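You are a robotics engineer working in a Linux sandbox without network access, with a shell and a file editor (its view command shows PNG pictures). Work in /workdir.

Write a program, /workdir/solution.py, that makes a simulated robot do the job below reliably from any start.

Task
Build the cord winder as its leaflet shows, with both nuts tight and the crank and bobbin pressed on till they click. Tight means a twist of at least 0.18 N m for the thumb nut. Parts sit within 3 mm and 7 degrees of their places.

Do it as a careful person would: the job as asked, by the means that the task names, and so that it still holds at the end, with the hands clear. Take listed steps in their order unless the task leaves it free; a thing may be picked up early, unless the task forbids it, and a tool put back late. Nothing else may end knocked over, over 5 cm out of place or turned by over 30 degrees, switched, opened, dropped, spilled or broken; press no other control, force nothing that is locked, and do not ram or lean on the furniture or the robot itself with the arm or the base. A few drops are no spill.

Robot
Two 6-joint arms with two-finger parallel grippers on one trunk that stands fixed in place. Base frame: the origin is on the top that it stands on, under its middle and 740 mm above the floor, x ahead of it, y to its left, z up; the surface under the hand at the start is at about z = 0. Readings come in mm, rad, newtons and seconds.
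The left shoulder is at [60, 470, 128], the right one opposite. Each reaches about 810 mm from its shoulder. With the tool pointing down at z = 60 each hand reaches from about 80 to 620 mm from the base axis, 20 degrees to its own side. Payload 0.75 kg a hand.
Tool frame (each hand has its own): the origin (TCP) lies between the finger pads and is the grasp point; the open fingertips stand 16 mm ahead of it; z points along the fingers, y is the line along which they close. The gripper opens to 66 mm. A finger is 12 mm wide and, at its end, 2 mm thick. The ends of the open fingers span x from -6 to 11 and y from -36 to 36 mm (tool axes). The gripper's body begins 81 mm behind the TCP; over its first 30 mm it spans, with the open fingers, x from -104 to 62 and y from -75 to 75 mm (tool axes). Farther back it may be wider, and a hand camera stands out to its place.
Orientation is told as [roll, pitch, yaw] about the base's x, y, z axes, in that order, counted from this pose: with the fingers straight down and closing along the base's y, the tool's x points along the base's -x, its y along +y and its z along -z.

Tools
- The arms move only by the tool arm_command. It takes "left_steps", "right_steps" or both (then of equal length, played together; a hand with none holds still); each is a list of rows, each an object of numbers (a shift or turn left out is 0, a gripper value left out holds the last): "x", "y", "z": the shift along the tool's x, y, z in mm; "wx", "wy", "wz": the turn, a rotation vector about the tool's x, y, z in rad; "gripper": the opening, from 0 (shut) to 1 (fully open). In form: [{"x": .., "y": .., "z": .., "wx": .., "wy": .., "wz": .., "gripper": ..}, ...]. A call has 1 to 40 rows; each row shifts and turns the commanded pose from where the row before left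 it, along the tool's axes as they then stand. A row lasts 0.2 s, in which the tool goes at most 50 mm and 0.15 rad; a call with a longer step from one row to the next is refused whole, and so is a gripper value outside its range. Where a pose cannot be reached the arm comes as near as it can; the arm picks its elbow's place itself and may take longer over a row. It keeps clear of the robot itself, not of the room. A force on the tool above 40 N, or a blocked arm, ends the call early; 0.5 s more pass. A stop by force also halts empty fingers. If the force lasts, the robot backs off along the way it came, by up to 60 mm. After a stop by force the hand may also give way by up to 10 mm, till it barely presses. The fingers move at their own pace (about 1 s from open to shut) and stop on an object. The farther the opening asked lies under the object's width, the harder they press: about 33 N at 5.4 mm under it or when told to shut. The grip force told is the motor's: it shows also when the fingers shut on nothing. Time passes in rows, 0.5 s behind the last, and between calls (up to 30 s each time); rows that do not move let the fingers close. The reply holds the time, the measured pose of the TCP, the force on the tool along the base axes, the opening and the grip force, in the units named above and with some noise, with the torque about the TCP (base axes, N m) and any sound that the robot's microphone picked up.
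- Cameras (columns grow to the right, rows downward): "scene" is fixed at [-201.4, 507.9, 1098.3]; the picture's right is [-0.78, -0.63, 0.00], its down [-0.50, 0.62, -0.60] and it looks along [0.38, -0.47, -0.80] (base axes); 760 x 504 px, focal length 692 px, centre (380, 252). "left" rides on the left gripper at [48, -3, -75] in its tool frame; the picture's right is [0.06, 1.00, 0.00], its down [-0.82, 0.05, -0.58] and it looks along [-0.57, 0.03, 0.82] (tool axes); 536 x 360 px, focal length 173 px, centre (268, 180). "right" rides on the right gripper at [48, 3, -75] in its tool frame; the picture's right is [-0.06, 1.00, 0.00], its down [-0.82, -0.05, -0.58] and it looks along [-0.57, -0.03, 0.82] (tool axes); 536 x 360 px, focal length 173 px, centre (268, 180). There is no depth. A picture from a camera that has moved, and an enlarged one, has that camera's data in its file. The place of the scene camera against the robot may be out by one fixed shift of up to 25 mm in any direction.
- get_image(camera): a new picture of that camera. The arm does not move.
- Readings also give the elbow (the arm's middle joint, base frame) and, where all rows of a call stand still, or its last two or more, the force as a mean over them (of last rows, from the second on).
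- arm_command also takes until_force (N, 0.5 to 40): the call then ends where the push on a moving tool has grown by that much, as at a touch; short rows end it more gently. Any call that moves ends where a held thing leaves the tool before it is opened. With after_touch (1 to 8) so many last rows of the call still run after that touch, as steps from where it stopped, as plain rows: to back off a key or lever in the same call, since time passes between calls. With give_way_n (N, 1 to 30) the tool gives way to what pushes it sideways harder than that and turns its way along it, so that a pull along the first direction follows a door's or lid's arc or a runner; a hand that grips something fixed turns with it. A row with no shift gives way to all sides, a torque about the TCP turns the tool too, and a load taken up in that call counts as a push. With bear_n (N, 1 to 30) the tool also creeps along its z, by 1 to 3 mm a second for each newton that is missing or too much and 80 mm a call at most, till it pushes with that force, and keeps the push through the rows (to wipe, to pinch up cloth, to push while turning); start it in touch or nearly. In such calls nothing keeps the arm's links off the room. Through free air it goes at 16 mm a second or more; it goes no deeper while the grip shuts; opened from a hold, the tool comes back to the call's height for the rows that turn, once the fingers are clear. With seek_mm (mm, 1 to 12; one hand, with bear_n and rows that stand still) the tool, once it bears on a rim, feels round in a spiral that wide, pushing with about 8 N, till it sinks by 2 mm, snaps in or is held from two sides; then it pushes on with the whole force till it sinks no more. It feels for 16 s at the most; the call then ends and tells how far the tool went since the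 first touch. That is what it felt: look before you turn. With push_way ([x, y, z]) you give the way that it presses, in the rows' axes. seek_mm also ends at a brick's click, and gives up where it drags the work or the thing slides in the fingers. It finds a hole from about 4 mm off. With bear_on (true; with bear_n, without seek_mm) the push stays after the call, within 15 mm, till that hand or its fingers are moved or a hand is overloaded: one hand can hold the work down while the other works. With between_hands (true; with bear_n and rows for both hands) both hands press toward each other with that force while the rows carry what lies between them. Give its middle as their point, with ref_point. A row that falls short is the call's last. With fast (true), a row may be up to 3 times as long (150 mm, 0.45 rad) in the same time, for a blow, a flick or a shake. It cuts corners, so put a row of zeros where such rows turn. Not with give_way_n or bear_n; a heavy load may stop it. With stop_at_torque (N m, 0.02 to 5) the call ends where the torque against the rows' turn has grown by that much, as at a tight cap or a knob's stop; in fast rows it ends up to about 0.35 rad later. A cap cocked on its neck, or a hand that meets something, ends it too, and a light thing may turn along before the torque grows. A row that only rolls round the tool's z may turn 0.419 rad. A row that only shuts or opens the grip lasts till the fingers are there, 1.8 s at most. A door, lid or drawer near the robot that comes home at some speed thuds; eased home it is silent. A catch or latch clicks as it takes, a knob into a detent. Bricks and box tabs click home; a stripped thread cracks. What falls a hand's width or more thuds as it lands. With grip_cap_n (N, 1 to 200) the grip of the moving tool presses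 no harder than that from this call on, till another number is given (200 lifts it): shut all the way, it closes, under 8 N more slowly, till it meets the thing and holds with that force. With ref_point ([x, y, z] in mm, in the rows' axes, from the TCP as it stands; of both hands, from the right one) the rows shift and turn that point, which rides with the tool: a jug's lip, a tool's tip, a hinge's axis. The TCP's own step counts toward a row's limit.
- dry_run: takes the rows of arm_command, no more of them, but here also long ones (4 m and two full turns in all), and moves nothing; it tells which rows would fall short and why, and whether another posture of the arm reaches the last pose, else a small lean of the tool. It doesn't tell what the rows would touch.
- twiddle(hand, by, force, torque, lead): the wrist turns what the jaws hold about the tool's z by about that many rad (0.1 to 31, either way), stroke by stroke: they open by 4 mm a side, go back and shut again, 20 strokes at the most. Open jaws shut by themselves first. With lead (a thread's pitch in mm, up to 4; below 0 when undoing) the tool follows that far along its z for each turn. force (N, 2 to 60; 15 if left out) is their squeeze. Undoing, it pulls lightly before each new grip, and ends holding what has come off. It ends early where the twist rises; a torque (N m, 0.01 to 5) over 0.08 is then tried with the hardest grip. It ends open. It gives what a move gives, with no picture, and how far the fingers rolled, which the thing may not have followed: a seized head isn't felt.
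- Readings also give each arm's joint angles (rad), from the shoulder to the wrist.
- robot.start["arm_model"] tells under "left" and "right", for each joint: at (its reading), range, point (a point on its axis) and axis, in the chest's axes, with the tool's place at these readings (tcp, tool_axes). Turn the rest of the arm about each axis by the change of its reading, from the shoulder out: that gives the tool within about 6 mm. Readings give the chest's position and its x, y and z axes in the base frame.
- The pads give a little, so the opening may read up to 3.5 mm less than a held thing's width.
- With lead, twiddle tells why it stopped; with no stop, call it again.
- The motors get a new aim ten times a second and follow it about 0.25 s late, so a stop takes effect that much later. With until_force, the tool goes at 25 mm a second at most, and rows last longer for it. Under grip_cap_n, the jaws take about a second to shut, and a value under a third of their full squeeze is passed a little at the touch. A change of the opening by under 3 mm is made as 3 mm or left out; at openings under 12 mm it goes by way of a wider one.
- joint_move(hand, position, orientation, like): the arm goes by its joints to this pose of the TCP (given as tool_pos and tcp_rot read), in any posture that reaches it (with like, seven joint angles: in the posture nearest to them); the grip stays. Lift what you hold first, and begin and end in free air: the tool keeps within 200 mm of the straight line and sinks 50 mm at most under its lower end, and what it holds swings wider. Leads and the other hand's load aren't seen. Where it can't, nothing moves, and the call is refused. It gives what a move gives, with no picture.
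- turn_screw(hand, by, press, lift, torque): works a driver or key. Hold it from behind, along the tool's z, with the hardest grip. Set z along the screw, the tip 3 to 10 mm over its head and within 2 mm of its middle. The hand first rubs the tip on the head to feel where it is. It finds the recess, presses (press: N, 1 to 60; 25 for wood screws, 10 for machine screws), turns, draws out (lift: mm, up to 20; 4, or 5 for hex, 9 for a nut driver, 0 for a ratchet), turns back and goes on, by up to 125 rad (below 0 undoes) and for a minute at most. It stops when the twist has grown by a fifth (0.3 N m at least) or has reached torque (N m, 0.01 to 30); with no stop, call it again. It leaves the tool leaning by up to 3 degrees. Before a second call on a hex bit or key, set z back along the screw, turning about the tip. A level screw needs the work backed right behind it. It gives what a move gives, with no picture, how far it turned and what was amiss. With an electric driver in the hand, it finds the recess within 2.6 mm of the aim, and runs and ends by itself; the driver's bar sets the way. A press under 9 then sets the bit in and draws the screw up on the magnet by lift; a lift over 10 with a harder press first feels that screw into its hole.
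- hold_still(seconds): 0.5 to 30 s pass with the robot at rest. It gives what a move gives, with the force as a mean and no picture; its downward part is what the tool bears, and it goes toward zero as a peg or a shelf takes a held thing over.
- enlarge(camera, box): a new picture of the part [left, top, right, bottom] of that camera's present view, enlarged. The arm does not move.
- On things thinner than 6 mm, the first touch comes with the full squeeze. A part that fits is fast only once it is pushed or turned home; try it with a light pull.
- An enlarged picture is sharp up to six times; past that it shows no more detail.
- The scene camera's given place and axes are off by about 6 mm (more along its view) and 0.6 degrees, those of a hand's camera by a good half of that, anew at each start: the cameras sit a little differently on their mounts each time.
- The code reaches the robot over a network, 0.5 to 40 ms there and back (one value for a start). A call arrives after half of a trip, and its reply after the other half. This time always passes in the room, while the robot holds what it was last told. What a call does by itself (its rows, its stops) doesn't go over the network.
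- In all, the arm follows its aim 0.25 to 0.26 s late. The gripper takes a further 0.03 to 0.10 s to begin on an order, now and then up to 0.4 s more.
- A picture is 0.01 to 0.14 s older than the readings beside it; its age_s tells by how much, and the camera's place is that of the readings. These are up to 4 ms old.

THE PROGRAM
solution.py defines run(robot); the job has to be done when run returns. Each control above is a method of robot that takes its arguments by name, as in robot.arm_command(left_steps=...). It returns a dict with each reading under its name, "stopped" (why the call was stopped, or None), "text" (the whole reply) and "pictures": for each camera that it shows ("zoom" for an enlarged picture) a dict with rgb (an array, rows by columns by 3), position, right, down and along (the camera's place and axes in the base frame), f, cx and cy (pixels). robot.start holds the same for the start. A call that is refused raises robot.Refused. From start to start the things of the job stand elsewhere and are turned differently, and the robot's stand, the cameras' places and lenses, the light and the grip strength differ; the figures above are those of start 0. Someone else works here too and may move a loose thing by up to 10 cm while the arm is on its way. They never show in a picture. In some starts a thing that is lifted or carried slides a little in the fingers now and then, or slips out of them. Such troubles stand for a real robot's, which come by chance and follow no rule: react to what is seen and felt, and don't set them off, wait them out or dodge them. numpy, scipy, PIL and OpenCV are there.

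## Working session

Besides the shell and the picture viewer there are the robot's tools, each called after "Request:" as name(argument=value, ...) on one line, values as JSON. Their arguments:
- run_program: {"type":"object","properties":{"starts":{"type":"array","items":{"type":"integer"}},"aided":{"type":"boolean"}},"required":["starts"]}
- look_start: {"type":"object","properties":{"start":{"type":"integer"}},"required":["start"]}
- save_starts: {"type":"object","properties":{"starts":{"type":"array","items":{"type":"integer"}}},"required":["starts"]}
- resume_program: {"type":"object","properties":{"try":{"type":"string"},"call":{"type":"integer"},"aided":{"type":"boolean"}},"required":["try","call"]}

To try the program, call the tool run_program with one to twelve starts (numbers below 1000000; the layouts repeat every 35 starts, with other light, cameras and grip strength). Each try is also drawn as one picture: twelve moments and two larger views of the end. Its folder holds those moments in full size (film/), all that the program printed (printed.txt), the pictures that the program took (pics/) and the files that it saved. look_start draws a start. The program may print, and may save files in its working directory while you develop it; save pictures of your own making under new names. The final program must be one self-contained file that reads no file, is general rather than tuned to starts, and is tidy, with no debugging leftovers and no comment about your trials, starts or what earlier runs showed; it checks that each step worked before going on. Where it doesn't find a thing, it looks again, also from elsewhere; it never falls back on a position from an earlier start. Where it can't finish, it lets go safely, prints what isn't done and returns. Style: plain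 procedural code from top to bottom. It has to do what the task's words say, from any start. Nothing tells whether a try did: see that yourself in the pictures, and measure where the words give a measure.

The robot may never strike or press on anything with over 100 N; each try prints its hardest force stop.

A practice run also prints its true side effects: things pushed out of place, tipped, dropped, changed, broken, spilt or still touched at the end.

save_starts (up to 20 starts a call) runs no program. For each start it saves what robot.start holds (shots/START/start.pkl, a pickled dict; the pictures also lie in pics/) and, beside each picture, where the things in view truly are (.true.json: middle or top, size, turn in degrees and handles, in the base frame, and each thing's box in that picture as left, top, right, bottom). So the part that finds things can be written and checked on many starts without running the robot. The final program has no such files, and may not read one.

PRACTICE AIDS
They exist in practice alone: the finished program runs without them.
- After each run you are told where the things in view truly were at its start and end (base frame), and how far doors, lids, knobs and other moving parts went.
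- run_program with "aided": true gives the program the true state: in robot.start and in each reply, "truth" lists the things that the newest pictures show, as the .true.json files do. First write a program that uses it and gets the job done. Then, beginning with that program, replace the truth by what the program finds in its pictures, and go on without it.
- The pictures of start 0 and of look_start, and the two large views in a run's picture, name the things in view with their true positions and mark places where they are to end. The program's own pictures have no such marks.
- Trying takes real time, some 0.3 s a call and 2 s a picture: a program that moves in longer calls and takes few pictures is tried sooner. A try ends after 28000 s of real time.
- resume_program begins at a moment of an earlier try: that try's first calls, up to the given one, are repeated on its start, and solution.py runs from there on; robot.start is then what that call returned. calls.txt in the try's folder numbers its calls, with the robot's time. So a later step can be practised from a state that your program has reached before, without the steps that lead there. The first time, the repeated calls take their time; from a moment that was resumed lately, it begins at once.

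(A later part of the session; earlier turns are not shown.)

```bash
cd /workdir && cat src/40_pictures.py src/45_travel.py
```

```text
# ---------------------------------------------------------------- pictures

WIDTH, HEIGHT = 536, 360
WIDE = [(0, 0, 268, 180), (268, 0, 536, 180), (134, 0, 402, 180), (134, 120, 402, 300)]
CELL = 3.0
GRID = np.dstack(np.meshgrid(np.arange(0, 720, CELL), np.arange(-660, 450, CELL)))


def snap(arm, boxes):
    """Enlarged pictures of these parts of the hand camera's view, taken at rest."""
    read(arm, arm['robot'].hold_still(seconds=0.5))
    tiles = []
    for box in boxes:
        picture = arm['robot'].enlarge(camera=arm['hand'], box=[float(edge) for edge in box])['pictures']['zoom']
        tiles.append(posed(dict(rgb=picture['rgb'], f=picture['f'], centre=np.array([picture['cx'], picture['cy']]),
                                q=arm['q'], opening=arm['opening'], hand=arm['hand']), arm))
    return tiles


def posed(tile, arm):
    tile['tool'] = true_chain(arm, tile['q'])[0]
    tile['camera'] = tile['tool'] @ arm['mount']
    tile['fingers'] = fingers_at(tile['tool'], tile['opening'])
    return tile


def fingers_at(tool, opening):
    return [(FINGERS[side], tool @ pose(y=side * opening / 2)) for side in (1, -1)]


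def pixels(tile, points):
    """Where points of the base frame lie in a picture."""
    local = moved(inv(tile['camera']), points)
    return local[..., :2] / np.maximum(local[..., 2:], 1.0) * tile['f'] + tile['centre']


def on_level(tile, spots, height):
    """Where the rays through some pixels meet a level plane."""
    spots = np.atleast_2d(spots)
    rays = np.c_[(spots - tile['centre']) / tile['f'], np.ones(len(spots))] @ tile['camera'][:3, :3].T
    eye = tile['camera'][:3, 3]
    return eye + rays * ((height - eye[2]) / np.minimum(rays[:, 2], -0.02))[:, None]


def box_around(arm, points, margin):
    """The part of the camera's view that shows these points of the base frame as large as it can."""
    view = dict(camera=tool_pose(arm) @ arm['mount'], f=arm['f'], centre=np.array([WIDTH, HEIGHT]) / 2)
    spots = np.clip(pixels(view, points), 0, [WIDTH, HEIGHT])
    low, high = spots.min(0) - margin, spots.max(0) + margin
    size = np.array([WIDTH, HEIGHT]) * np.clip(((high - low) / [WIDTH, HEIGHT]).max(), 1 / 6, 0.75)
    corner = np.clip((low + high - size) / 2, 0, [WIDTH, HEIGHT] - size)
    return (*corner, *(corner + size))


def sample(image, spots, border=cv2.BORDER_CONSTANT):
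    return cv2.remap(image, (spots - 0.5).astype(np.float32), None, cv2.INTER_LINEAR, borderMode=border)


def stencil(tile, things, paints=None):
    """The pixels that some (solids, pose) things cover; with paints, those where one of these colours is in front."""
    mask = np.zeros(tile['rgb'].shape[:2], np.uint8)
    eye = tile['camera'][:3, 3]
    pieces = [(norm(moved(frame, piece['middle']) - eye), piece, frame) for solids, frame in things for piece in solids]
    for _, piece, frame in sorted(pieces, key=lambda entry: -entry[0]):
        spots = np.clip(pixels(tile, moved(frame, piece['points'])) - 0.5, -20000, 20000)
        wanted = paints is None or piece['paint'] in paints
        if wanted or piece['paint'] != 'glass':
            cv2.fillConvexPoly(mask, cv2.convexHull((spots * 16).astype(np.int32)), int(wanted), shift=4)
    return mask


def grown(mask, by):
    return cv2.dilate(mask, cv2.getStructuringElement(cv2.MORPH_ELLIPSE, (2 * by + 1, 2 * by + 1)))


# Hue and its tolerance in degrees, and the least and most saturation, all against the grey of the table.
PAINTS = dict(wood=(-43, 19, 0.2, 0.9), pale=(-55, 16, 0.25, 0.95), brass=(-74, 19, 0.3, 1.7), yellow=(-83, 11, 0.7, 9),
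              red=(-5, 17, 0.5, 9), pink=(23, 15, 0.35, 9), purple=(59, 16, 0.35, 9), blue=(129, 18, 0.35, 9),
              teal=(180, 18, 0.3, 9), green=(-138, 18, 0.3, 9))


def tinted(tile):
    """Adds each pixel's colour and brightness against the table, and whether the fingers hide it."""
    if 'light' not in tile:
        logs = np.log(cv2.GaussianBlur(tile['rgb'].astype(np.float32), (0, 0), 0.8) + 4)
        colour, light = logs[..., [0, 2]] - logs[..., [1]], logs.mean(2)
        hidden = grown(stencil(tile, tile['fingers']), int(tile['f'] / 45)) > 0
        grey = np.array([0, -0.04])
        for limit in (0.2, 0.1, 0.06):
            plain = ((norm(colour[::4, ::4] - grey, axis=2) < limit) & (light[::4, ::4] > 4.1) & ~hidden[::4, ::4])
            if plain.mean() > 0.02:
                grey = np.median(colour[::4, ::4][plain], axis=0)
        colour = (colour - grey).astype(np.float32)
        level = np.median(light[::4, ::4][plain]) if plain.any() else 5.0
        table = (np.where(plain, light[::4, ::4], level) * 40).astype(np.uint8)
        table = cv2.resize(cv2.medianBlur(table, 2 * int(tile['f'] / 28) + 1), (WIDTH, HEIGHT)) / np.float32(40)
        tile.update(colour=colour, strength=norm(colour, axis=2), light=light - table, glare=light - level, hidden=hidden,
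                    hue=np.degrees(np.arctan2(colour[..., 1], colour[..., 0])))
    return tile


def painted(tile, paint):
    """The pixels that have a part's colour."""
    tinted(tile)
    if paint == 'white':
        mask = (tile['light'] > 0.2) & (tile['strength'] < 0.22)
    elif paint == 'black':
        mask = (tile['light'] < -0.75) & (tile['strength'] < 0.25)
    else:
        hue, tolerance, least, most = PAINTS[paint]
        mask = (abs(wrapped(tile['hue'] - hue, 360)) < tolerance) & (tile['strength'] > least) & (tile['strength'] < most)
    if paint == 'brass':
        # Bright metal mirrors the lamps: what is burnt out counts too, where it borders on brass.
        _, labels = cv2.connectedComponents(grown(np.uint8(tile['rgb'][..., :2].min(2) > 240), 1))
        mask |= np.isin(labels, labels[(grown(np.uint8(mask), 3) > 0) & (labels > 0)])
    return (mask & ~tile['hidden']).astype(np.uint8)


def contour(piece, eye, spacing):
    """Points along a convex solid's outline as seen from the eye, and the outward normals there."""
    planes = piece['planes']
    ahead = -planes[np.argmax(planes[:, :3] @ eye + planes[:, 3]), :3]
    across = np.cross(ahead, np.eye(3)[np.argmin(abs(ahead))])
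    rays = piece['points'] - eye
    spots = np.c_[rays @ across, rays @ np.cross(ahead, across)] / (rays @ ahead)[:, None]
    ring = cv2.convexHull((1000 * (spots - spots.mean(0))).astype(np.float32), returnPoints=False).ravel()
    sides = piece['points'][np.roll(ring, -1)] - piece['points'][ring]
    normals = np.cross(rays[ring], sides)
    lengths = norm(normals, axis=1) / norm(rays[ring], axis=1) + 1e-9
    ends = np.r_[0, np.cumsum(lengths)]
    stations = np.arange(spacing / 2, ends[-1], spacing)
    side = np.searchsorted(ends, stations) - 1
    points = piece['points'][ring[side]] + ((stations - ends[side]) / lengths[side])[:, None] * sides[side]
    normals = normals[side] / (norm(normals[side], axis=1)[:, None] + 1e-12)
    return points, normals * np.sign(((points - piece['middle']) * normals).sum(1))[:, None]


def crossing(piece, eye, rays, margin):
    """How far along each ray it enters and leaves a solid that is grown by the margin."""
    rate = rays @ piece['planes'][:, :3].T
    along = (margin - piece['planes'][:, :3] @ eye - piece['planes'][:, 3]) / np.where(abs(rate) < 1e-9, 1e-9, rate)
    return np.where(rate < 0, along, -np.inf).max(1), np.where(rate >= 0, along, np.inf).min(1)


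def outline(solids, frame, camera, screens, spacing):
    """The visible outline of a model: points, normals and the index of the solid, in the model's own frame."""
    contours = [contour(piece, moved(inv(frame), camera[:3, 3]), spacing) for piece in solids]
    points, normals = (np.vstack(column) for column in zip(*contours))
    owner = np.concatenate([np.full(len(ring), index) for index, (ring, _) in enumerate(contours)])
    paints = np.array([piece['paint'] for piece in solids])[owner]
    seen = np.ones(len(points), bool)
    for number, (pieces, where) in enumerate([(solids, frame)] + screens):
        margin = 1.2 if number else 0.15
        eye = moved(inv(where), camera[:3, 3])
        rays = moved(inv(where) @ frame, points) - eye
        directions = rays / norm(rays, axis=1)[:, None]
        for index, piece in enumerate(pieces):
            offset = piece['middle'] - eye
            near = seen & (offset @ offset - (directions @ offset) ** 2 < (piece['size'] + 2 * margin) ** 2)
            if number == 0:
                near &= owner != index
            if near.any() and piece['paint'] != 'glass':
                enter, leave = crossing(piece, eye, rays[near], margin)
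                seen[near] = ~((enter < leave) & (leave > 0) & ((enter < 0.996) | (paints[near] == piece['paint'])))
    return points[seen], normals[seen], owner[seen]


def edges(tile, spots, normals, shrink):
    """Offsets and strengths of the edges that cross short lines through the spots, in pixels of a shrunk picture."""
    if ('soft', shrink) not in tile:
        tile['soft', shrink] = cv2.GaussianBlur(np.sqrt(tile['rgb'].astype(np.float32) + 8), (0, 0), 0.7 * shrink)
    offsets = np.arange(-10.0, 11.0)
    lines = spots[:, None] + normals[:, None] * offsets[:, None] * shrink
    aside = (normals @ [[0, 1], [-1, 0]])[:, None] * 1.5 * shrink
    values = sum(sample(tile['soft', shrink], lines + k * aside, cv2.BORDER_REPLICATE) for k in (-1, 0, 1)) / 3
    change = (values[:, 2:] - values[:, :-2]) / 2
    grey = change.mean(2, keepdims=True)
    slope = np.sqrt(grey[..., 0] ** 2 + 4 * ((change - grey) ** 2).sum(2))
    before, here, after = slope[:, :-2], slope[:, 1:-1], slope[:, 2:]
    peak = (here > before) & (here >= after) & (here > 0.05)
    where = offsets[2:-2] + peak * 0.5 * (before - after) / np.minimum(before - 2 * here + after, -1e-6)
    return where, peak * here ** 2 / (here ** 2 + 0.15 ** 2) * np.sqrt(here / (slope.max(1, keepdims=True) + 1e-6))


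def matches(points, normals, frame, tile, reach):
    """For the outline points that a picture shows: the lines along which they were sought, and the edges found."""
    view = inv(tile['camera']) @ frame
    local = moved(view, points)
    spots = local[:, :2] / np.maximum(local[:, 2:], 1.0) * tile['f'] + tile['centre']
    shown = np.flatnonzero((local[:, 2] > 10) & (spots > 3).all(1) & (spots < [WIDTH - 3, HEIGHT - 3]).all(1))
    if len(shown) == 0:
        return None
    across = (normals[shown] @ view[:3, :3].T)[:, :2]
    across /= norm(across, axis=1)[:, None]
    span = reach * tile['f'] / np.median(local[shown, 2])
    shrink = int(np.ceil(span / 9))
    where, strength = edges(tile, spots[shown], across, shrink)
    return dict(tile=tile, shown=shown, across=across, f=tile['f'] / shrink, span=span / shrink, where=where,
                strength=strength, start=((spots[shown] - tile['centre']) * across).sum(1) / shrink)


def pull(match, points, frame, sharpness):
    """How the edges pull on the outline: Jacobian, residual and weight of each point, and the scale of the residual."""
    view = inv(match['tile']['camera']) @ frame
    local = moved(view, points)
    slant = (local[:, :2] * match['across']).sum(1) / local[:, 2]
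    offset = slant * match['f'] - match['start']
    width = max(match['span'] / sharpness, 0.8)
    votes = match['strength'] * np.exp(-0.5 * ((match['where'] - offset[:, None]) / width) ** 2)
    total = votes.sum(1)
    gradient = np.c_[match['across'], -slant] * (match['f'] / local[:, 2:]) @ view[:3, :3]
    residual = (votes * match['where']).sum(1) / (total + 1e-9) - offset
    return np.c_[gradient, np.cross(points, gradient)], residual, total / (total + 0.15), 3 * width


def fit(solids, guess, tiles, screens, spread, reaches, spacing=1.0, about=None):
    """Moves a model till its outline lies on the edges in some pictures that were taken from one place.

    spread tells how far the guess may be off along and about the axes of the pose about (else the model's
    own), and reaches how far edges are sought in each round. Returns the pose, how well an edge bears
    out each point of the outline, and the solid that each point belongs to.
    """
    link = np.eye(4) if about is None else inv(about) @ guess
    link = np.block([[link[:3, :3], np.cross(link[:3, 3], link[:3, :3], axisb=0).T], [np.zeros((3, 3)), link[:3, :3]]])
    frame, stiffness = guess, (link.T / np.array(spread, float) ** 2) @ link
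    for reach in reaches:
        points, normals, owner = outline(solids, frame, tiles[0]['camera'], screens + tiles[0]['fingers'], spacing)
        found = [match for match in (matches(points, normals, frame, tile, reach) for tile in tiles) if match]
        if not found:
            return guess, np.zeros(0), np.zeros(0, int)
        for sharpness in (2, 2.5, 3.2, 4, 5):
            system, push, weights = stiffness, -stiffness @ numbers(inv(guess) @ frame), []
            for match in found:
                jacobian, residual, weight, scale = pull(match, points[match['shown']], frame, sharpness)
                system = system + (jacobian.T * weight) @ jacobian / scale ** 2
                push = push + jacobian.T @ (weight * residual) / scale ** 2
                weights.append(weight)
            frame = frame @ pose(*np.linalg.solve(system, push))
    return frame, np.concatenate(weights), owner[np.concatenate([match['shown'] for match in found])]


def top_view(tiles, evidence, height):
    """The mean evidence of some pictures on a level grid, and how many of them see each cell."""
    points = np.dstack([GRID, np.full(GRID.shape[:2], height)])
    total, count = np.zeros((2,) + GRID.shape[:2], np.float32)
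    for tile in tiles:
        spots = pixels(tile, points)
        seen = sample(np.float32(~tinted(tile)['hidden']), spots) * (moved(inv(tile['camera']), points)[..., 2] > 30)
        seen *= np.minimum(1, 300 / norm(points - tile['camera'][:3, 3], axis=2)) ** 4
        total += seen * sample(np.float32(evidence(tile)), spots)
        count += seen
    return total / (count + 0.02), count


def rectangle(image, length, width, rim, turns):
    """The pose and contrast of the rectangle in a top view that stands out most from its rim."""
    best, middle = (-np.inf, None), np.array(image.shape[::-1]) // 2
    side = int(norm(image.shape))
    inner, outer = (tuple(2 * round((size + extra) / CELL / 2) + 1 for size in (length, width)) for extra in (0, 2 * rim))
    for angle in turns:
        back = np.c_[turn([0, 0, angle])[:2, :2], middle - turn([0, 0, angle])[:2, :2] @ [side // 2, side // 2]]
        turned = cv2.warpAffine(image, back, (side, side), flags=cv2.INTER_LINEAR | cv2.WARP_INVERSE_MAP)
        inside, around = (cv2.boxFilter(turned, -1, size, normalize=False) for size in (inner, outer))
        contrast = inside / np.prod(inner) - (around - inside) / (np.prod(outer) - np.prod(inner))
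        _, score, _, spot = cv2.minMaxLoc(contrast)
        if score > best[0]:
            best = score, pose(*(GRID[0, 0] + back @ [*spot, 1] * CELL), rz=angle)
    return best[1], best[0]


def clutter(tile):
    """The pixels that show anything but bare table."""
    light = tinted(tile)['light']
    steps = cv2.morphologyEx(light, cv2.MORPH_GRADIENT, np.ones((3, 3), np.uint8)) > 0.16
    return (tile['strength'] > 0.17) | (light < -0.75) | (light > 0.2) | steps


def glassy(tile):
    """How much each pixel has of the cover's faint blue tint."""
    colour = tinted(tile)['colour']
    return np.clip((colour @ [-0.93, 0.37] - 0.02) / 0.1, 0, 1) * (tile['strength'] < 0.35)


# ---------------------------------------------------------------- getting about

BODY = np.array([(x, y, z) for x in (-104, -20, 62) for y in (-75, 0, 75) for z in (-81, -130)], float)
SWING = 135.0
POLE_RADIUS, BASE_RADIUS = 45.0, 75.0


def chart_room(job, tall):
    """Stores how far each cell of the grid lies from anything tall; below zero, it lies inside."""
    tall = tall | (norm(GRID, axis=2) < POLE_RADIUS)
    for arm in job['arms'].values():
        tall = tall | (norm(GRID - arm['shoulder'][:2], axis=2) < BASE_RADIUS)
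    outside, inside = (cv2.distanceTransform(np.uint8(mask), cv2.DIST_L2, 5) for mask in (~tall, tall))
    job['room'] = (outside - inside) * CELL


def charted(chart, points):
    """The values of a top view under some points."""
    return sample(chart, (np.atleast_2d(points)[None, :, :2] - GRID[0, 0]) / CELL + 0.5, cv2.BORDER_REPLICATE)[0]


def headroom(job, arm, tool):
    """How far the gripper's body and the arm stay from tall things, the table and the work."""
    body = moved(tool, BODY)
    forearm = np.linspace(arm['shoulder'], moved(tool, (0, 0, -200)), 20)
    over_board = (abs(moved(inv(job['board']), body)[:, :2]) < (160, 80)).all(1) if 'board' in job else False
    return min(charted(job['room'], body).min(), norm(forearm[:, :2], axis=1).min() - POLE_RADIUS - 30,
               (body[:, 2] - np.where(over_board, job['top'], 10)).min(), elbow_room(arm, tool))


def lifted(arm, frame, height):
    """The pose raised to a height, and leaned as little as the arm's reach allows; or None."""
    position = np.r_[frame[:2, 3], max(height, frame[2, 3])]
    axis = np.cross(position - arm['shoulder'], (0, 0, 1))
    for lean in sorted(np.arange(-0.9, 0.9, 0.06), key=abs):
        leaned = placed(turn(axis / norm(axis) * lean) @ frame[:3, :3], position)
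        if reachable(arm, leaned) is not None:
            return leaned
    return None


def in_the_open(job, arm, frame):
    """The pose shifted to the nearest spot where the hand can roll freely."""
    near = abs(norm(GRID - arm['shoulder'][:2], axis=2) - 380) < 150
    spots = GRID[near & (job['room'] >= min(SWING, job['room'][near].max()))]
    return placed(frame[:3, :3], np.r_[spots[np.argmin(norm(spots - frame[:2, 3], axis=1))], frame[2, 3]])


def route(arm, stops, bend):
    """One path from where the arm is through some poses, or None; its longest leg is bent along the base's x."""
    ends = [None if stop is None else reachable(arm, stop) for stop in stops]
    if any(q is None for q in ends):
        return None
    spots = np.array([frame[:3, 3] for frame in [tool_pose(arm)] + stops])
    longest = np.argmax(norm(np.diff(spots[:, :2], axis=0), axis=1))
    path = [arm['q']]
    for leg, end in enumerate(ends):
        if abs(end - path[-1]).max() > 0.01 or len(path) == 1 and leg == len(ends) - 1:
            piece = line(arm, path[-1], end, spots[leg:leg + 2].mean(0) + (bend * (leg == longest), 0, 0))
            if piece is None:
                return None
            path += list(piece[1:])
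    path[-1] = ends[-1]


def hang(arm, tool):
    """How far the fingers and what they hold reach below the tool's origin."""
    things = fingers_at(tool, FULL_OPENING) + ([thing(arm['load'], tool)] if arm['load'] else [])
    return tool[2, 3] - min(moved(frame, corners(solids))[:, 2].min() for solids, frame in things)


def travel(job, arm, goal, opening=None):
    """Takes the tool up, across at a height that clears the work, and down to the goal, round whatever is tall."""
    if goal is None:
        raise RuntimeError('a pose is out of reach')
    ends = tool_pose(arm), goal
    height = job['top'] + max(hang(arm, frame) for frame in ends) + 22
    up, down = (lifted(arm, frame, height) for frame in ends)
    hubs = [lifted(arm, in_the_open(job, arm, frame), height) for frame in ends]
    wanted = min(15, *(headroom(job, arm, frame) - 3 for frame in ends))
    best, path = -np.inf, None
    for stops, bend in ([], 0), ([], 120), (hubs, 0), (hubs, 120), (hubs, -120), (hubs, 240):
        candidate = route(arm, [up, *stops, down, goal], bend)
        room = -np.inf if candidate is None else min(headroom(job, arm, true_chain(arm, q)[0]) for q in candidate)
        if room > best:
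            best, path = room, candidate
        if best >= wanted:
            break
    if path is None:
        raise RuntimeError('the %s arm has no way to a pose' % arm['hand'])
    follow(arm, path, True, opening)


def park(job, arm):
    """Takes an arm out of the way, to its own side."""
    goal = pose(280, 0.85 * arm['shoulder'][1], 200, rz=-0.3 * np.sign(arm['shoulder'][1])) @ DOWN
    if norm(gap(tool_pose(arm), goal)[:3]) > 30:
        travel(job, arm, goal)


def take_turn(job, hand):
    """Parks the other arm and returns this one."""
    park(job, job['arms']['left' if hand == 'right' else 'right'])
    return job['arms'][hand]
```

```bash
cd /workdir && cat src/50_calibration.py src/55_finding.py
```

```text
# ---------------------------------------------------------------- the board, and the arms' own errors

FINGER_VIEWS = [(178, 150, 268, 210), (268, 150, 358, 210), (178, 150, 357, 270)]
SURVEY = dict(right=(-500, -380, -260, -140, -40), left=(330, 210, 90))
# How far ahead a survey runs, how far its stations are shifted inward, and how far inward the camera faces.
VANTAGES = [(310, 0, PI / 2), (270, 60, PI / 2), (350, 30, 2.2), (290, 90, 0.6)]


def fit_mount(arm, tiles):
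    """The camera's place on the hand from the outline of the open fingers, and how well edges bear it out."""
    wedges = [solid(FINGERS[side][0]['points'] + [0, side * tiles[0]['opening'] / 2, 0], 'finger') for side in (1, -1)]
    views = [dict(tile, camera=arm['mount'], fingers=[]) for tile in tiles]
    results = []
    for shift in np.vstack([np.zeros(3), 4 * np.eye(3), -4 * np.eye(3)]):
        frame, support, _ = fit(wedges, pose(*shift), views, [], [6, 6, 6, 0.005, 0.005, 0.005], (8, 5, 3, 1.5, 0.8), 2.0)
        results.append((support.mean(), inv(frame) @ arm['mount']))
    return max(results, key=lambda result: result[0])


def spot_board(tiles):
    """The rough pose of the board, by its colour and size; which end is which stays open."""
    wood, _ = top_view(tiles, lambda tile: painted(tile, 'wood'), BOARD_TOP - 4)
    frame, contrast = rectangle(wood, 280, 124, 30, np.radians(np.arange(0, 180, 3)))
    return frame if contrast > 0.3 else None


def fit_board(tiles, guess, screens, reaches, spread=(20, 20, 20, 0.08, 0.08, 0.1)):
    """The board's pose, and how well the edges bear out its slab and its pins."""
    frame = guess
    if len(reaches) > 3:
        frame = fit(SLAB, guess, tiles, screens, spread, reaches[:-3], 3.0)[0]
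    frame, support, owner = fit(BOARD, frame, tiles, screens, spread, reaches[-3:], 1.5)
    slab, pins = support[owner == 0], support[owner > 0]
    return frame, slab.sum() / (len(slab) + 10), pins.sum() / (len(pins) + 10)


def fit_errors(arms, sightings, board):
    """Adjusts the errors of both arms, their cameras' places and the board's pose to sightings of the board."""
    each = np.r_[0.015, 0.015, 0.015, 0.04, 0.04, 0.04, 0.01, 0.01, 0.005, 0.008, 0.008, [0.4] * 3, [0.003] * 3]
    scale = np.r_[each, each, 30, 30, 0.1]

    def apply(scaled):
        values = scaled * scale
        for arm, own in zip(arms.values(), values[:-3].reshape(2, -1)):
            arm['errors'], arm['mount'] = own[:11], pose(*own[11:]) @ arm['finger_mount']
        return board @ pose(values[-3], values[-2], rz=values[-1])

    def misfit(scaled):
        frame = apply(scaled)
        return np.array([numbers(inv(frame) @ true_chain(arms[hand], q)[0] @ arms[hand]['mount'] @ seen)
                         for hand, q, seen in sightings]) / [0.4, 0.4, 0.5, 0.004, 0.003, 0.002]

    def tempered(scaled):
        residual = misfit(scaled)
        return np.r_[(residual / (1 + (residual ** 2).mean(1, keepdims=True) / 4) ** 0.35).ravel(), scaled]

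    result = least_squares(tempered, np.zeros(len(scale)), max_nfev=15).x
    return apply(result), np.sqrt((misfit(result) ** 2).mean(1))


def survey(job):
    """Wide pictures of the whole table from both hands, a list for each place. Each survey takes other places."""
    views = []
    x, shift, facing = VANTAGES[job['surveys'] % len(VANTAGES)]
    job['surveys'] += 1
    for hand, stations in SURVEY.items():
        arm = take_turn(job, hand)
        side = np.sign(arm['shoulder'][1])
        for y in stations:
            goal = lifted(arm, pose(x, y - side * shift, rz=-side * facing) @ DOWN, 200)
            if goal is None or headroom(job, arm, goal) < 10:
                continue
            travel(job, arm, goal, FULL_OPENING)
            views.append(snap(arm, WIDE))
            if 'finger_mount' not in arm or arm['mount_support'] < 0.8:
                support, mount = fit_mount(arm, snap(arm, FINGER_VIEWS))
                if support > arm.get('mount_support', 0):
                    arm.update(mount_support=support, finger_mount=mount, mount=mount)
    return views


def refresh(job, views):
    """All pictures of some views, placed by the newest calibration."""
    return [posed(tile, job['arms'][tile['hand']]) for view in views for tile in view]


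def board_view(job, arm, roll, bearing, height):
    """A pose that shows the board from above and aside, with the hand rolled by this much; or None."""
    middle = job['board'][:3, 3]
    inward = (arm['shoulder'] - middle) * (1, 1, 0) / norm((arm['shoulder'] - middle)[:2])
    for back in range(0, 320, 20):
        eye = middle + inward * back + 60 * np.array([np.cos(bearing), np.sin(bearing), 0]) + (0, 0, height)
        lean = 0.55 * np.cross((0, 0, -1), (middle - eye) / norm(middle - eye))
        rotation = turn(lean) @ turn((0, 0, np.arctan2(-inward[1], -inward[0]) + roll)) @ DOWN[:3, :3]
        goal = placed(rotation, eye - rotation @ arm['mount'][:3, 3])
        if stretch(arm, goal) < 565 and reachable(arm, goal) is not None and headroom(job, arm, goal) > 15:
            return goal
    return None


def sight_board(job, tiles):
    """Fits the board to one view, both ways round. Returns the two fits, or None."""
    guesses = [job['board']]
    spotted = spot_board(tiles)
    if spotted is not None:
        guesses.append(spotted @ pose(rz=PI * (spotted[:3, 0] @ job['board'][:3, 0] < 0)))
    fits = []
    for guess in guesses:
        one = fit_board(tiles, guess, [], (20, 12, 7, 4, 2, 1))
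        fits.append((one, fit_board(tiles, one[0] @ pose(rz=PI), [], (2, 1))))
    best = max(fits, key=lambda both: max(slab + pins for _, slab, pins in both))
    return best if max(slab for _, slab, _ in best) > 0.55 else None


def calibrate(job):
    """Learns each arm's errors, and the board's pose, from views of the board with the hand rolled all round."""
    sighted = []
    for hand in ('left', 'right'):
        arm, count = take_turn(job, hand), 0
        for number, roll in enumerate((-2.6, -1.5, -0.5, 0.5, 1.5, 2.6, 2.0, 1.0, 0.0, -1.0, -2.0)):
            goal = board_view(job, arm, roll, 2.4 * number, 215 + 50 * (number % 2))
            if goal is None or count == 6:
                continue
            travel(job, arm, goal)
            tiles = snap(arm, WIDE)
            both = sight_board(job, tiles)
            if both:
                sighted.append([(pins, (hand, arm['q'], inv(tiles[0]['camera']) @ frame)) for frame, _, pins in both])
                way = int(np.argmax([sum(both[side][0] for both in sighted) for side in (0, 1)]))
                sightings = [both[way][1] for both in sighted if both[way][0] > 0.5] or [sighted[-1][way][1]]
                board, misfit = fit_errors(job['arms'], sightings, job['board'] @ pose(rz=PI * way))
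                job['board'] = board @ pose(rz=PI * way)
                count = sum(seen[0] == hand and error < 2 for seen, error in zip(sightings, misfit))
        if count < 3:
            raise RuntimeError('the %s hand does not make out the base' % hand)
    job['board'] = fit_errors(job['arms'], [seen for seen, error in zip(sightings, misfit) if error < 2], board)[0]


# ---------------------------------------------------------------- finding the parts

def assembled(job):
    """The parts that are on the board already, as (solids, pose) things."""
    return [thing(part, job['board']) for part in job['built']]


def support_under(job, point):
    return BOARD_TOP if (abs(moved(inv(job['board']), point)[:2]) < (140, 62)).all() else 0.0


def resting_poses(kind):
    """The ways in which a part can rest on a level top, with its middle over the origin."""
    points = corners(kind['solids'])
    for roll in [0] + kind['rolls']:
        for yaw in np.arange(24 if roll % 180 or kind['period'] > PI else 1) * PI / 12:
            frame = pose(rz=yaw) @ pose(rx=np.radians(roll))
            centre = moved(frame, (points.min(0) + points.max(0)) / 2)
            yield pose(-centre[0], -centre[1], -moved(frame, points)[:, 2].min()) @ frame


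def coloured(job, tile, name):
    """The pixels that have a part's colours and don't belong to what is built."""
    if 'taken' not in tile:
        tile['taken'] = tinted(tile)['hidden'] | (grown(stencil(tile, assembled(job)), int(tile['f'] / 120)) > 0)
    if name not in tile:
        mask = np.max([painted(tile, paint) for paint in KINDS[name]['paints']], axis=0) * ~tile['taken']
        tile[name] = cv2.morphologyEx(mask, cv2.MORPH_OPEN, np.ones((2, 2), np.uint8))
    return tile[name]


def expected(tile, kind, frame):
    """The pixels that would have a part's colours if it lay there. A bush's flank is bright only when it faces up."""
    return stencil(tile, [(kind['solids'], frame)], kind['paints'] + ['flank'] * int(tilt(frame) > 0.5)) * ~tile['taken']


def centroid(mask):
    sums = cv2.moments(mask, True)
    return np.array([sums['m10'], sums['m01']]) / max(sums['m00'], 1) + 0.5


def laid_on(job, tile, kind, blob):
    """The resting poses of a part that cover a blob best, shifted onto it."""
    results, spot = [], centroid(blob)
    for frame in resting_poses(kind):
        height = moved(frame, corners(kind['solids']))[:, 2].max() / 2
        floor = support_under(job, on_level(tile, spot, BOARD_TOP + height)[0])
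        aim = on_level(tile, spot, floor + height)[0]
        frame = pose(aim[0], aim[1], floor) @ frame
        for _ in range(5):
            shape = expected(tile, kind, frame)
            shift = aim - on_level(tile, centroid(shape), aim[2])[0]
            if not shape.any() or norm(shift) < 1:
                break
            frame = pose(*shift) @ frame
        results.append((np.count_nonzero(shape & blob) / max(np.count_nonzero(shape | blob), 1), frame))
        ratio = np.count_nonzero(blob) / max(np.count_nonzero(shape), 1)
        if len(results) == 1 and (not 0.25 < ratio < 2.8 or results[0][0] > 0.85):
            break
    results.sort(key=lambda result: -result[0] - 0.2 * (tilt(result[1]) < 0.1 and kind['period'] <= PI))
    return [frame for overlap, frame in results[:4] if overlap > max(0.3, results[0][0] - 0.15)]


def agreement(job, name, frame, tiles):
    """How well the colours of all the pictures that show a place agree with a part's lying there."""
    both = either = 0.0
    for tile in tiles:
        spot, distance = pixels(tile, frame[:3, 3]), norm(frame[:3, 3] - tile['camera'][:3, 3])
        if (abs(spot - (WIDTH / 2, HEIGHT / 2)) < (WIDTH, HEIGHT)).all() and distance < 480:
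            mask, shape = coloured(job, tile, name), expected(tile, KINDS[name], frame)
            near = mask * grown(shape, int(6 * tile['f'] / distance))
            both, either = both + np.count_nonzero(shape & near), either + np.count_nonzero(shape | near)
    return both / (either + 40)


def fit_part(kind, guess, tiles, screens, spread, reach, about=None):
    """A part's pose from its edges, and how well they bear it out."""
    reaches = [reach / 1.8 ** k for k in range(6) if reach / 1.8 ** k > 0.9] + [0.6]
    frame, support, _ = fit(kind['solids'], guess, tiles, screens, spread, reaches, 0.6, about)
    return frame, support.sum() / (len(support) + 15)


def fit_eye(frame, tiles):
    """The cord guide's pose, turned about its axis to where the edges bear out its eye best."""
    fits = [fit(EYE, frame @ pose(rz=yaw), tiles, [], (0.3, 0.3, 0.3, 0.008, 0.008, 0.1), (1.2, 0.6, 0.4), 0.3)
            for yaw in np.arange(-7, 8) * PI / 15]
    best = max(fits, key=lambda result: result[1].sum() / (len(result[1]) + 60))[0]
    return frame @ pose(rz=heading(inv(frame) @ best))


def fit_resting(job, name, guesses, tiles, reach, turns):
    """The best fit of a loose part from some guesses, each with some turns about its axis."""
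    kind, fits = KINDS[name], []
    for guess in guesses:
        screens = assembled(job) + [(BOARD, job['board'])] * int(support_under(job, guess[:3, 3]) == 0)
        lying = tilt(guess) > 0.1
        spread = [5, 5, 1.5] + [0.1 if lying else 0.012] * 2 + [0.15]
        for k in range(turns if 0 < kind['period'] <= PI else 1):
            turned = guess @ pose(rz=k * kind['period'] / turns)
            frame, support = fit_part(kind, turned, tiles, screens, spread, reach, pose(*middle(dict(kind=name, pose=guess))))
            fits.append((frame, support - 0.1 * (lying and name != 'crank')))
        if max(support for _, support in fits) > 0.78:
            break
    return max(fits, key=lambda result: result[1])


def confirmed(job, name, guesses, view, tiles):
    """The sighting of a part, if the edges in one view and the colours in all pictures bear out one of some guesses."""
    frame, support = fit_resting(job, name, guesses, view, 4, 3)
    colours = 0.9 if name == 'cover' else agreement(job, name, frame, tiles)
    return [dict(kind=name, pose=frame, score=support + colours, support=support)] * int(support > 0.45 and colours > 0.25)


def spot_cover(job, views):
    """The sighting of the cover, if there is one: by its tint, then by its long edges, and last by its holes and ends."""
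    tint, _ = top_view([tile for view in views for tile in view], glassy, 16)
    rough, contrast = rectangle(tint, 218, 40, 15, np.radians(np.arange(0, 180, 2)))
    if contrast < 0.1:
        return []
    tiles = min(views, key=lambda view: norm(view[0]['tool'][:3, 3] - rough[:3, 3]))
    kind, eye, fits = KINDS['cover'], tiles[0]['camera'][:3, 3], []
    for height, roll in (12, 0), (0, 0), (9, 0.45), (9, -0.45), (25, 0), (45, 0), (15, 0.9), (15, -0.9), (30, 0.45), (30, -0.45):
        guess = pose(*((eye - rough[:3, 3])[:2] * (height - 13) / (eye[2] - 16))) @ rough @ pose(z=height, rx=roll)
        strips = [fit(kind['solids'][:1], guess @ pose(y=y), tiles, [], (0.1, 8, 2, 0.05, 0.02, 0.1), (8, 4, 2, 1), 2.0)
                  for y in (0, -8, 8)]
        strip = max(strips, key=lambda result: result[1].sum())[0]
        fits += [fit_part(kind, strip @ pose(x, rz=yaw), tiles, [], (6, 3, 3, 0.05, 0.02, 0.05), 6)
                 for x in range(-50, 51, 10) for yaw in (0, PI)]
        frame, support = max(fits, key=lambda result: result[1])
        if support > 0.68:
            break
    return confirmed(job, 'cover', [frame if tilt(frame) > 0.1 else raised(level(frame), frame[2, 3])], tiles, tiles)


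def spot_parts(job, name, views):
    """Sightings of parts of one kind in some views, the surest first."""
    if name == 'cover':
        return spot_cover(job, views)
    tiles = [tile for view in views for tile in view]
    found, blobs = [], []
    for view in views:
        for tile in view:
            mask = coloured(job, tile, name)
            count, labels, stats, spots = cv2.connectedComponentsWithStats(grown(mask, max(1, int(tile['f'] / 200))))
            for index in range(1, count):
                point = on_level(tile, spots[index], 15)[0]
                distance = norm(point - tile['camera'][:3, 3])
                if 100 < stats[index, 4] * (distance / tile['f']) ** 2 < 9000 and distance < 440 and point[0] > 0:
                    blobs.append((distance, point, view, tile, mask * (labels == index)))
    for _, point, view, tile, blob in sorted(blobs, key=lambda entry: entry[0]):
        if not any(part['score'] > 1.35 and clearance(point[None], [thing(part)])[0] < 15 for part in found):
            guesses = laid_on(job, tile, KINDS[name], blob)
            if guesses and agreement(job, name, guesses[0], tiles) > 0.2:
                found += confirmed(job, name, guesses, view, tiles)
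    return distinct(found)


def distinct(parts):
    """The surest of all sightings that claim the same place."""
    kept = []
    for part in sorted(parts, key=lambda part: -part['score']):
        if all(clearance(middle(a)[None], [thing(b)])[0] > 9 for other in kept for a, b in ((part, other), (other, part))):
            kept.append(part)
    return kept


def likely(job, sightings):
    """The surest sightings: of each kind, as many as are still to be built in.

    Those count less that lie where a close look has found no such part.
    """
    wanted, parts = [step['kind'] for step in STEPS[len(job['built']):]], []
    for part in sorted(distinct(sightings), key=lambda part: 0.3 * sum(
            kind == part['kind'] and norm(spot - middle(part)) < 30 for kind, spot in job['misses']) - part['score']):
        if part['kind'] in wanted and charted(job['room'], middle(part))[0] > -5:
            wanted.remove(part['kind'])
            parts.append(part)
    return parts


def take_stock(job, views):
    """Finds the loose parts in a survey, and charts everything else that stands on the table."""
    tiles = refresh(job, views)
    wanted = [step['kind'] for step in STEPS[len(job['built']):]]
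    parts = distinct([part for name in dict.fromkeys(wanted) for part in spot_parts(job, name, views)])
    known = [(BOARD, job['board'])] + assembled(job) + [thing(part) for part in parts if part['kind'] != 'cover']
    for tile in tiles:
        tile['other'] = clutter(tile) & (grown(stencil(tile, known), 9) == 0)
    other, _ = top_view(tiles, lambda tile: tile['other'], 3)
    # Leaflets, walls and the robot are wide, and have less colour than the flat things that lie about.
    dull, count = top_view(tiles, lambda tile: tile['other'] & (tile['strength'] < 0.5), 0)
    _, labels, stats, _ = cv2.connectedComponentsWithStats(grown(np.uint8((dull > 0.3) | (count < 0.02)), 1))
    wide = np.uint8((stats[labels, 2:4].min(2) * CELL > 60) & (labels > 0))
    tall = grown(1 - grown(1 - grown(wide, 14), 23), 8) > 0
    chart_room(job, tall)
    job['clutter'] = GRID[cv2.morphologyEx(np.uint8(other > 0.45), cv2.MORPH_OPEN, np.ones((2, 2), np.uint8)) > 0]
    job['loose'] = likely(job, parts)
```

```bash
cd /workdir && cat src/60_planning.py src/70_handling.py
```

```text
# ---------------------------------------------------------------- choosing how to take a part

PAD_X = 2.0
SPARE = 15.0
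TIP_CORNERS = np.array([(x, 0, FINGER_TIP) for x in (-5, 9)], float)
SLAB_TOP = np.array([(x, y, BOARD_TOP - 4) for x in np.linspace(-140, 140, 41) for y in np.linspace(-62, 62, 19)])
PUSHED = ('nut', 'bobbin', 'crank')


def obstacles(job, part):
    """Points on all the low things that a hand has to stay clear of, but for this part."""
    things = [(BOARD[1:], job['board'])] + assembled(job) + [thing(other) for other in job['loose'] if other is not part]
    litter = job['clutter'][charted(job['room'], job['clutter']) > 0]
    if part is not None:
        litter = litter[clearance(np.c_[litter, np.full(len(litter), middle(part)[2])], [thing(part)]) > 9]
    points = np.vstack([moved(job['board'], SLAB_TOP), np.c_[litter, np.full(len(litter), 14.0)]]
                       + [moved(frame, corners(solids)) for solids, frame in things])
    return points[np.unique((points / 4).round(), axis=0, return_index=True)[1]]


def hindrance(job, arm, tool, width, points):
    """How bad a pose is for taking hold or letting go: 0 where there is plenty of room, infinite out of reach."""
    above = raised(tool, 25)
    q = reachable(arm, tool) if stretch(arm, above) < 580 and elbow_room(arm, above) > 17 else None
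    if q is None:
        return np.inf
    near = points[norm(points - moved(tool, (0, 0, -80)), axis=1) < 200]
    fingers = clearance(near, fingers_at(tool, width + SPARE)).min(initial=99)
    palm = clearance(near, [(PALM, tool)]).min(initial=99)
    joints = np.minimum(q - arm['range'][:, 0], arm['range'][:, 1] - q).min()
    shortfalls = np.array([(9 - fingers) / 3.5, (15 - palm) / 6, (20 - headroom(job, arm, tool)) / 14,
                           (stretch(arm, above) - 540) / 25, (0.45 - joints) / 0.14, (abs(q[3]) - 0.5) / 0.6])
    return (np.maximum(shortfalls, 0) ** 2).sum()


def standing(part):
    return tilt(part['pose']) < 0.5 or part['kind'] == 'cover'


def grasps(job, part):
    """The ways to take a part: the tool's lean about the closing line, the width of the grip and the tool's pose."""
    kind, frame = KINDS[part['kind']], part['pose']
    yaws, slope = np.arange(24) * PI / 12, np.eye(3)
    if standing(part):
        width, spot, bite, leans = kind['width'], (0, 0, kind['hold']), kind['bite'], (0, 0.2, 0.35, 0.5)
        slope = (frame if tilt(frame) > 0.08 else level(frame))[:3, :3]
        if kind['period'] > PI:
            yaws = 0, PI
    else:
        width, spot, bite, leans = kind['lying'][0], (kind['lying'][1], 0, kind['lying'][2]), 6, (0, 0.3, 0.45, 0.6, 0.75, 0.87)
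        if tilt(frame) < PI - 0.15:
            yaws = np.arctan2(frame[1, 2], frame[0, 2]) + np.array([0, PI])
    floor = 0.8 if standing(part) else max(0.8, moved(frame, corners(kind['solids']))[:, 2].min() + 1)
    tips = np.vstack([TIP_CORNERS + (0, side * width / 2, 0) for side in (1, -1)])
    for lean in sorted({side * lean for lean in leans for side in (1, -1)}):
        for yaw in yaws:
            tool = pose(rz=yaw) @ DOWN @ pose(ry=lean) @ pose(x=-PAD_X * (part['kind'] != 'nut'), z=bite - FINGER_TIP)
            tool = raised(tool, standing(part) * max(0, -bite - 0.5 - moved(tool, tips)[:, 2].min()))
            tool = placed(slope, moved(frame, spot)) @ tool
            yield lean, width, raised(tool, max(0, floor - moved(tool, tips)[:, 2].min()))


def meshing(job, name):
    """The turn on the board at which a gear's teeth fall between those of the gear before it."""
    before = job['built'][-1]
    own, other = KINDS[name]['period'], KINDS[before['kind']]['period']
    return PI + own / 2 - heading(before['pose']) * own / other


def seats(job, step):
    """All the poses on the board in which a part counts as rightly placed."""
    period = KINDS[step['kind']]['period']
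    if step['kind'] in ('medium', 'small'):
        yaws = meshing(job, step['kind']) + np.arange(0, 2 * PI - 0.01, period)
    else:
        yaws = np.arange(0, 2 * PI - 0.01, period if step['keyed'] else PI / 12)
    return [step['seat'] @ pose(rz=yaw) for yaw in yaws]


def best_seat(job, arm, step, held, width, points):
    """The cost and pose of the seat that suits a part as it is held."""
    options = []
    for seat in seats(job, step):
        tool = job['board'] @ seat @ inv(held)
        over = raised(tool, step['entry'] - seat[2, 3] + 8)
        options.append((hindrance(job, arm, tool, width, points) + max(0, stretch(arm, over) - 555) / 8
                        + (np.inf if stretch(arm, over) > 580 else 0), seat))
    return min(options, key=lambda option: option[0])


def free_spots(job, arm, step, radius, points):
    """Bare places on the table with their costs, least where the arm that can reach the part's seat takes it easily."""
    seat = raised(job['board'] @ step['seat'], 60) @ DOWN
    taker = min(job['arms'].values(), key=lambda other: stretch(other, seat))
    spots = GRID[::6, ::6].reshape(-1, 2)
    own, reach = (norm(spots - other['shoulder'][:2], axis=1) for other in (arm, taker))
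    free, room = cKDTree(points[:, :2]).query(spots)[0] - radius, charted(job['room'], spots)
    costs = (np.clip((35 - free) / 12, 0, 9) ** 2 + np.clip((135 - room) / 30, 0, 9) ** 2
             + np.clip(abs(reach - 400) / 20 - 6, 0, 5) + np.clip(abs(own - 400) / 50 - 2, 0, 9))
    usable = np.flatnonzero((free > 14) & (room > 70) & (own < 650) & (spots[:, 0] > 90))
    return [(costs[index], spots[index]) for index in usable[np.argsort(costs[usable])][:40]]


def righting(job, part, points):
    """The cost of taking up a lying part with the hand leaning toward its top, so that it can be stood up."""
    return min(hindrance(job, arm, tool, width, points) for arm in job['arms'].values()
               for lean, width, tool in grasps(job, part) if abs(lean) == 0.6 and tool[:3, 2] @ part['pose'][:3, 2] < 0)


def best_spot(job, arm, step, part, held, width, points, limit):
    """The cost and tool pose for setting a part down: upright if that can be, else on its side."""
    kind = KINDS[step['kind']]
    upright = np.arctan2(held[0, 2], -held[2, 2])
    shape = moved(held, corners(kind['solids']))
    sideways = 6 if tilt(part['pose']) > 2.4 else 13 + 30 * part.get('moves', 0)
    best = limit, None
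    for extra, left in (0, 0), (1, kind['teeter']), (sideways, PI / 2):
        lean = upright - np.sign(upright) * left
        if extra > best[0] or abs(lean) > 0.88 or left > 0 and abs(upright) < 0.6:
            continue
        body = moved(DOWN @ pose(ry=lean), shape)
        centre = (body.min(0) + body.max(0)) / 2
        height = max(0.3 - body[:, 2].min(), 0.5 - moved(DOWN @ pose(ry=lean), TIP_CORNERS)[:, 2].min())
        for cost, spot in free_spots(job, arm, step, norm(body[:, :2] - centre[:2], axis=1).max(), points):
            for yaw in np.arange(12) * PI / 6:
                tool = pose(*spot, height, rz=yaw) @ pose(-centre[0], -centre[1]) @ DOWN @ pose(ry=lean)
                total = extra + cost + 2 * abs(lean)
                if total < best[0]:
                    total += hindrance(job, arm, tool, width, points)
                if total < best[0] and left > 1:
                    total += righting(job, dict(part, pose=tool @ held), points)
                if total < best[0]:
                    best = total, tool
    return best


def plan(job, part, step):
    """The cost of taking a part, with the arm and the tool's pose for it and whether it can go straight to its seat."""
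    points, upright = obstacles(job, part), standing(part)
    picks = [(hindrance(job, arm, tool, width, points) + abs(lean) * (6 if upright else 2), arm, lean, width, tool)
             for arm in job['arms'].values() for lean, width, tool in grasps(job, part)]
    best, tried = (200, None), set()
    for cost, arm, lean, width, tool in sorted(picks, key=lambda pick: pick[0]):
        if cost >= best[0]:
            break
        held = inv(tool) @ part['pose']
        way = arm['hand'], lean, np.sign(held[0, 2]) * (not upright)
        if upright and (step['keyed'] or way not in tried) and (lean == 0 or step['kind'] not in PUSHED):
            total = cost + best_seat(job, arm, step, held, width, points)[0]
            if total < best[0]:
                best = total, (arm, tool, True)
        detour = 5 + 6 * part.get('moves', 0) * upright + 100 * (step['kind'] == 'cover')
        if way not in tried and cost + detour < best[0]:
            total, down = best_spot(job, arm, step, part, held, width, points, best[0] - cost - detour)
            if down is not None:
                best = cost + detour + total, (arm, tool, False)
        tried.add(way)
    return best


# ---------------------------------------------------------------- taking and setting down

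def close_ups(arm, name, frame, margin):
    """Pictures that show a part at this pose as large as can be; the long cover takes three."""
    points = corners(KINDS[name]['solids'])
    sections = [np.clip(points, (x - 45, -99, -99), (x + 45, 99, 99)) for x in ((-66, 0, 66) if name == 'cover' else (5,))]
    return snap(arm, [box_around(arm, moved(frame, section), margin) for section in sections])


def look_around(job):
    """Surveys the table anew."""
    take_stock(job, survey(job))


def choose(job, step):
    """The loose part that suits a step best, and the plan for taking it."""
    for _ in range(2):
        options = [(*plan(job, part, step), part) for part in job['loose'] if part['kind'] == step['kind']]
        options = [option for option in options if option[1] is not None]
        if options:
            _, way, part = min(options, key=lambda option: option[0] + 30 * max(0, 1.3 - option[2]['score']))
            return part, way
        look_around(job)
    raise RuntimeError('no %s is found where a hand can get at it' % step['name'])


def find_again(job, arm, part):
    """Looks at a loose part from above and brings the stock up to date. Returns the part if it lies as expected."""
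    name, tiles = part['kind'], close_ups(arm, part['kind'], part['pose'], 14)
    found = spot_parts(job, name, [tiles]) + confirmed(job, name, [part['pose']], tiles, tiles)
    if not any(seen['support'] > 0.55 for seen in found):
        job['misses'].append((name, middle(part)))
        found = spot_parts(job, name, [snap(arm, WIDE)])
    found = [seen for seen in found if seen['support'] > 0.55 and seen['score'] > 1.1]
    job['loose'] = likely(job, [other for other in job['loose'] if other is not part] + found)
    for seen in job['loose']:
        if any(seen is other for other in found) and norm(middle(seen) - middle(part)) < 45:
            seen['moves'] = part.get('moves', 0)
            axes = [0, 2] if KINDS[name]['period'] > PI else [2]
            if norm(middle(seen) - middle(part)) < 9 and (seen['pose'][:3, axes] * part['pose'][:3, axes]).sum(0).min() > 0.97:
                return seen
    return None


def like_grasp(job, part, tool):
    """The width and the tool's pose of the grasp that is most like a planned one."""
    _, width, tool = min(grasps(job, part), key=lambda grasp: norm(grasp[2][:3, :3] - tool[:3, :3]))
    return width, tool


def rise(job, arm):
    """Lifts the tool straight up till it and its load are clear of the work."""
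    tool = tool_pose(arm)
    for height in tool[2, 3] + 25, job['top'] + hang(arm, tool) + 12:
        goal = lifted(arm, tool, height)
        if goal is not None and goal[2, 3] > tool_pose(arm)[2, 3] + 4:
            slide(arm, goal)


def sink(arm, goal):
    """Lowers the tool to a pose in short steps. Returns whether it got there with nothing in the way."""
    for height in np.arange(0, max(tool_pose(arm)[2, 3] - goal[2, 3] - 5, 1), 15)[::-1]:
        slide(arm, lifted(arm, goal, goal[2, 3] + height))
        if tool_pose(arm)[2, 3] > goal[2, 3] + height + 9:
            return False
    return True


def holding(arm):
    return arm['load'] is not None and abs(arm['opening'] - arm['load']['opening']) < 4


def sight_load(arm, spread=(2, 0.4, 2, 0.01, 0.06, 0.02)):
    """Measures how the part sits in the fingers."""
    load = arm['load']
    if not holding(arm):
        raise RuntimeError('the %s has slipped from the fingers' % load['kind'])
    tiles = close_ups(arm, load['kind'], tool_pose(arm) @ load['pose'], 8)
    tool = tiles[0]['tool']
    pivot = tool @ pose(PAD_X, 0, 10)
    for reach, swings in (2.5, [0]), (7, [0]), (7, np.arange(-1.5, 1.6, 0.15)):
        frame, support = max((fit_part(KINDS[load['kind']], pivot @ pose(ry=swing) @ inv(pivot) @ tool @ load['pose'], tiles, [],
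                                       np.array(spread) * reach / 2.5, reach, pivot) for swing in swings),
                             key=lambda result: result[1])
        if support > 0.55:
            load['pose'] = inv(tool) @ (fit_eye(frame, tiles) if load['kind'] == 'guide' else frame)
            return
    raise RuntimeError('the %s does not sit in the fingers as it should' % load['kind'])


def grip(job, arm, part, tool):
    """Goes down round a part that lies under the hand, and shuts the fingers on it."""
    width, tool = like_grasp(job, part, tool)
    set_fingers(arm, width + SPARE)
    slide(arm, raised(tool, 9), calm=True)
    frame, support = fit_resting(job, part['kind'], [part['pose']], close_ups(arm, part['kind'], part['pose'], 8), 3, 1)
    if support < 0.5:
        raise RuntimeError('the %s is not between the fingers' % part['kind'])
    part['pose'] = frame
    _, tool = like_grasp(job, part, tool)
    poise(arm, tool, 5, 1.2, TIP_CORNERS)
    dip(arm, tool[2, 3], 3)
    held = inv(tool_pose(arm)) @ part['pose']
    set_fingers(arm, 0)
    if not width - 6 < arm['opening'] < width + 3:
        raise RuntimeError('the fingers have missed the %s' % part['kind'])
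    job['loose'] = [other for other in job['loose'] if other is not part]
    arm['load'] = dict(part, pose=pose(y=(inv(tool) @ part['pose'] - held)[1, 3]) @ held, opening=arm['opening'], lay=part)


def take(job, step):
    """Picks up a part for a step. Returns the arm, and whether the part can go straight to its seat."""
    for _ in range(6):
        part, (arm, tool, direct) = choose(job, step)
        take_turn(job, arm['hand'])
        travel(job, arm, lifted(arm, tool, job['top'] + 26), FULL_OPENING)
        part = find_again(job, arm, part)
        if part is not None:
            grip(job, arm, part, tool)
            rise(job, arm)
            sight_load(arm, (2, 0.6, 2, 0.02, 0.06, 0.05))
            return arm, direct
    raise RuntimeError('the %s is not where it was seen' % step['name'])


def let_go(job, arm):
    """Opens the fingers just clear of the part, and lifts them away."""
    relax(arm)
    set_fingers(arm, arm['opening'] + SPARE)
    arm['load'] = None
    rise(job, arm)


def set_down(job, arm, step):
    """Puts the held part on a bare place of the table, from where it is easier to build in."""
    load = arm['load']
    _, tool = best_spot(job, arm, step, load['lay'], load['pose'], arm['opening'], obstacles(job, None), 500)
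    if tool is None:
        raise RuntimeError('there is no room to set the %s down' % step['name'])
    travel(job, arm, lifted(arm, tool, job['top'] + hang(arm, tool)))
    with suppress(RuntimeError):
        sight_load(arm)
    goal = raised(tool, hang(arm, tool) - tool[2, 3])
    if sink(arm, raised(goal, 8)):
        poise(arm, goal, 5, 3, TIP_CORNERS)
        dip(arm, goal[2, 3] - 1.5, 3)
    frame = tool_pose(arm) @ load['pose']
    if tilt(frame) < 0.9:
        frame = level(frame)
    let_go(job, arm)
    job['loose'].append(dict(kind=load['kind'], pose=frame, score=1.5, moves=load.get('moves', 0) + 1))
```

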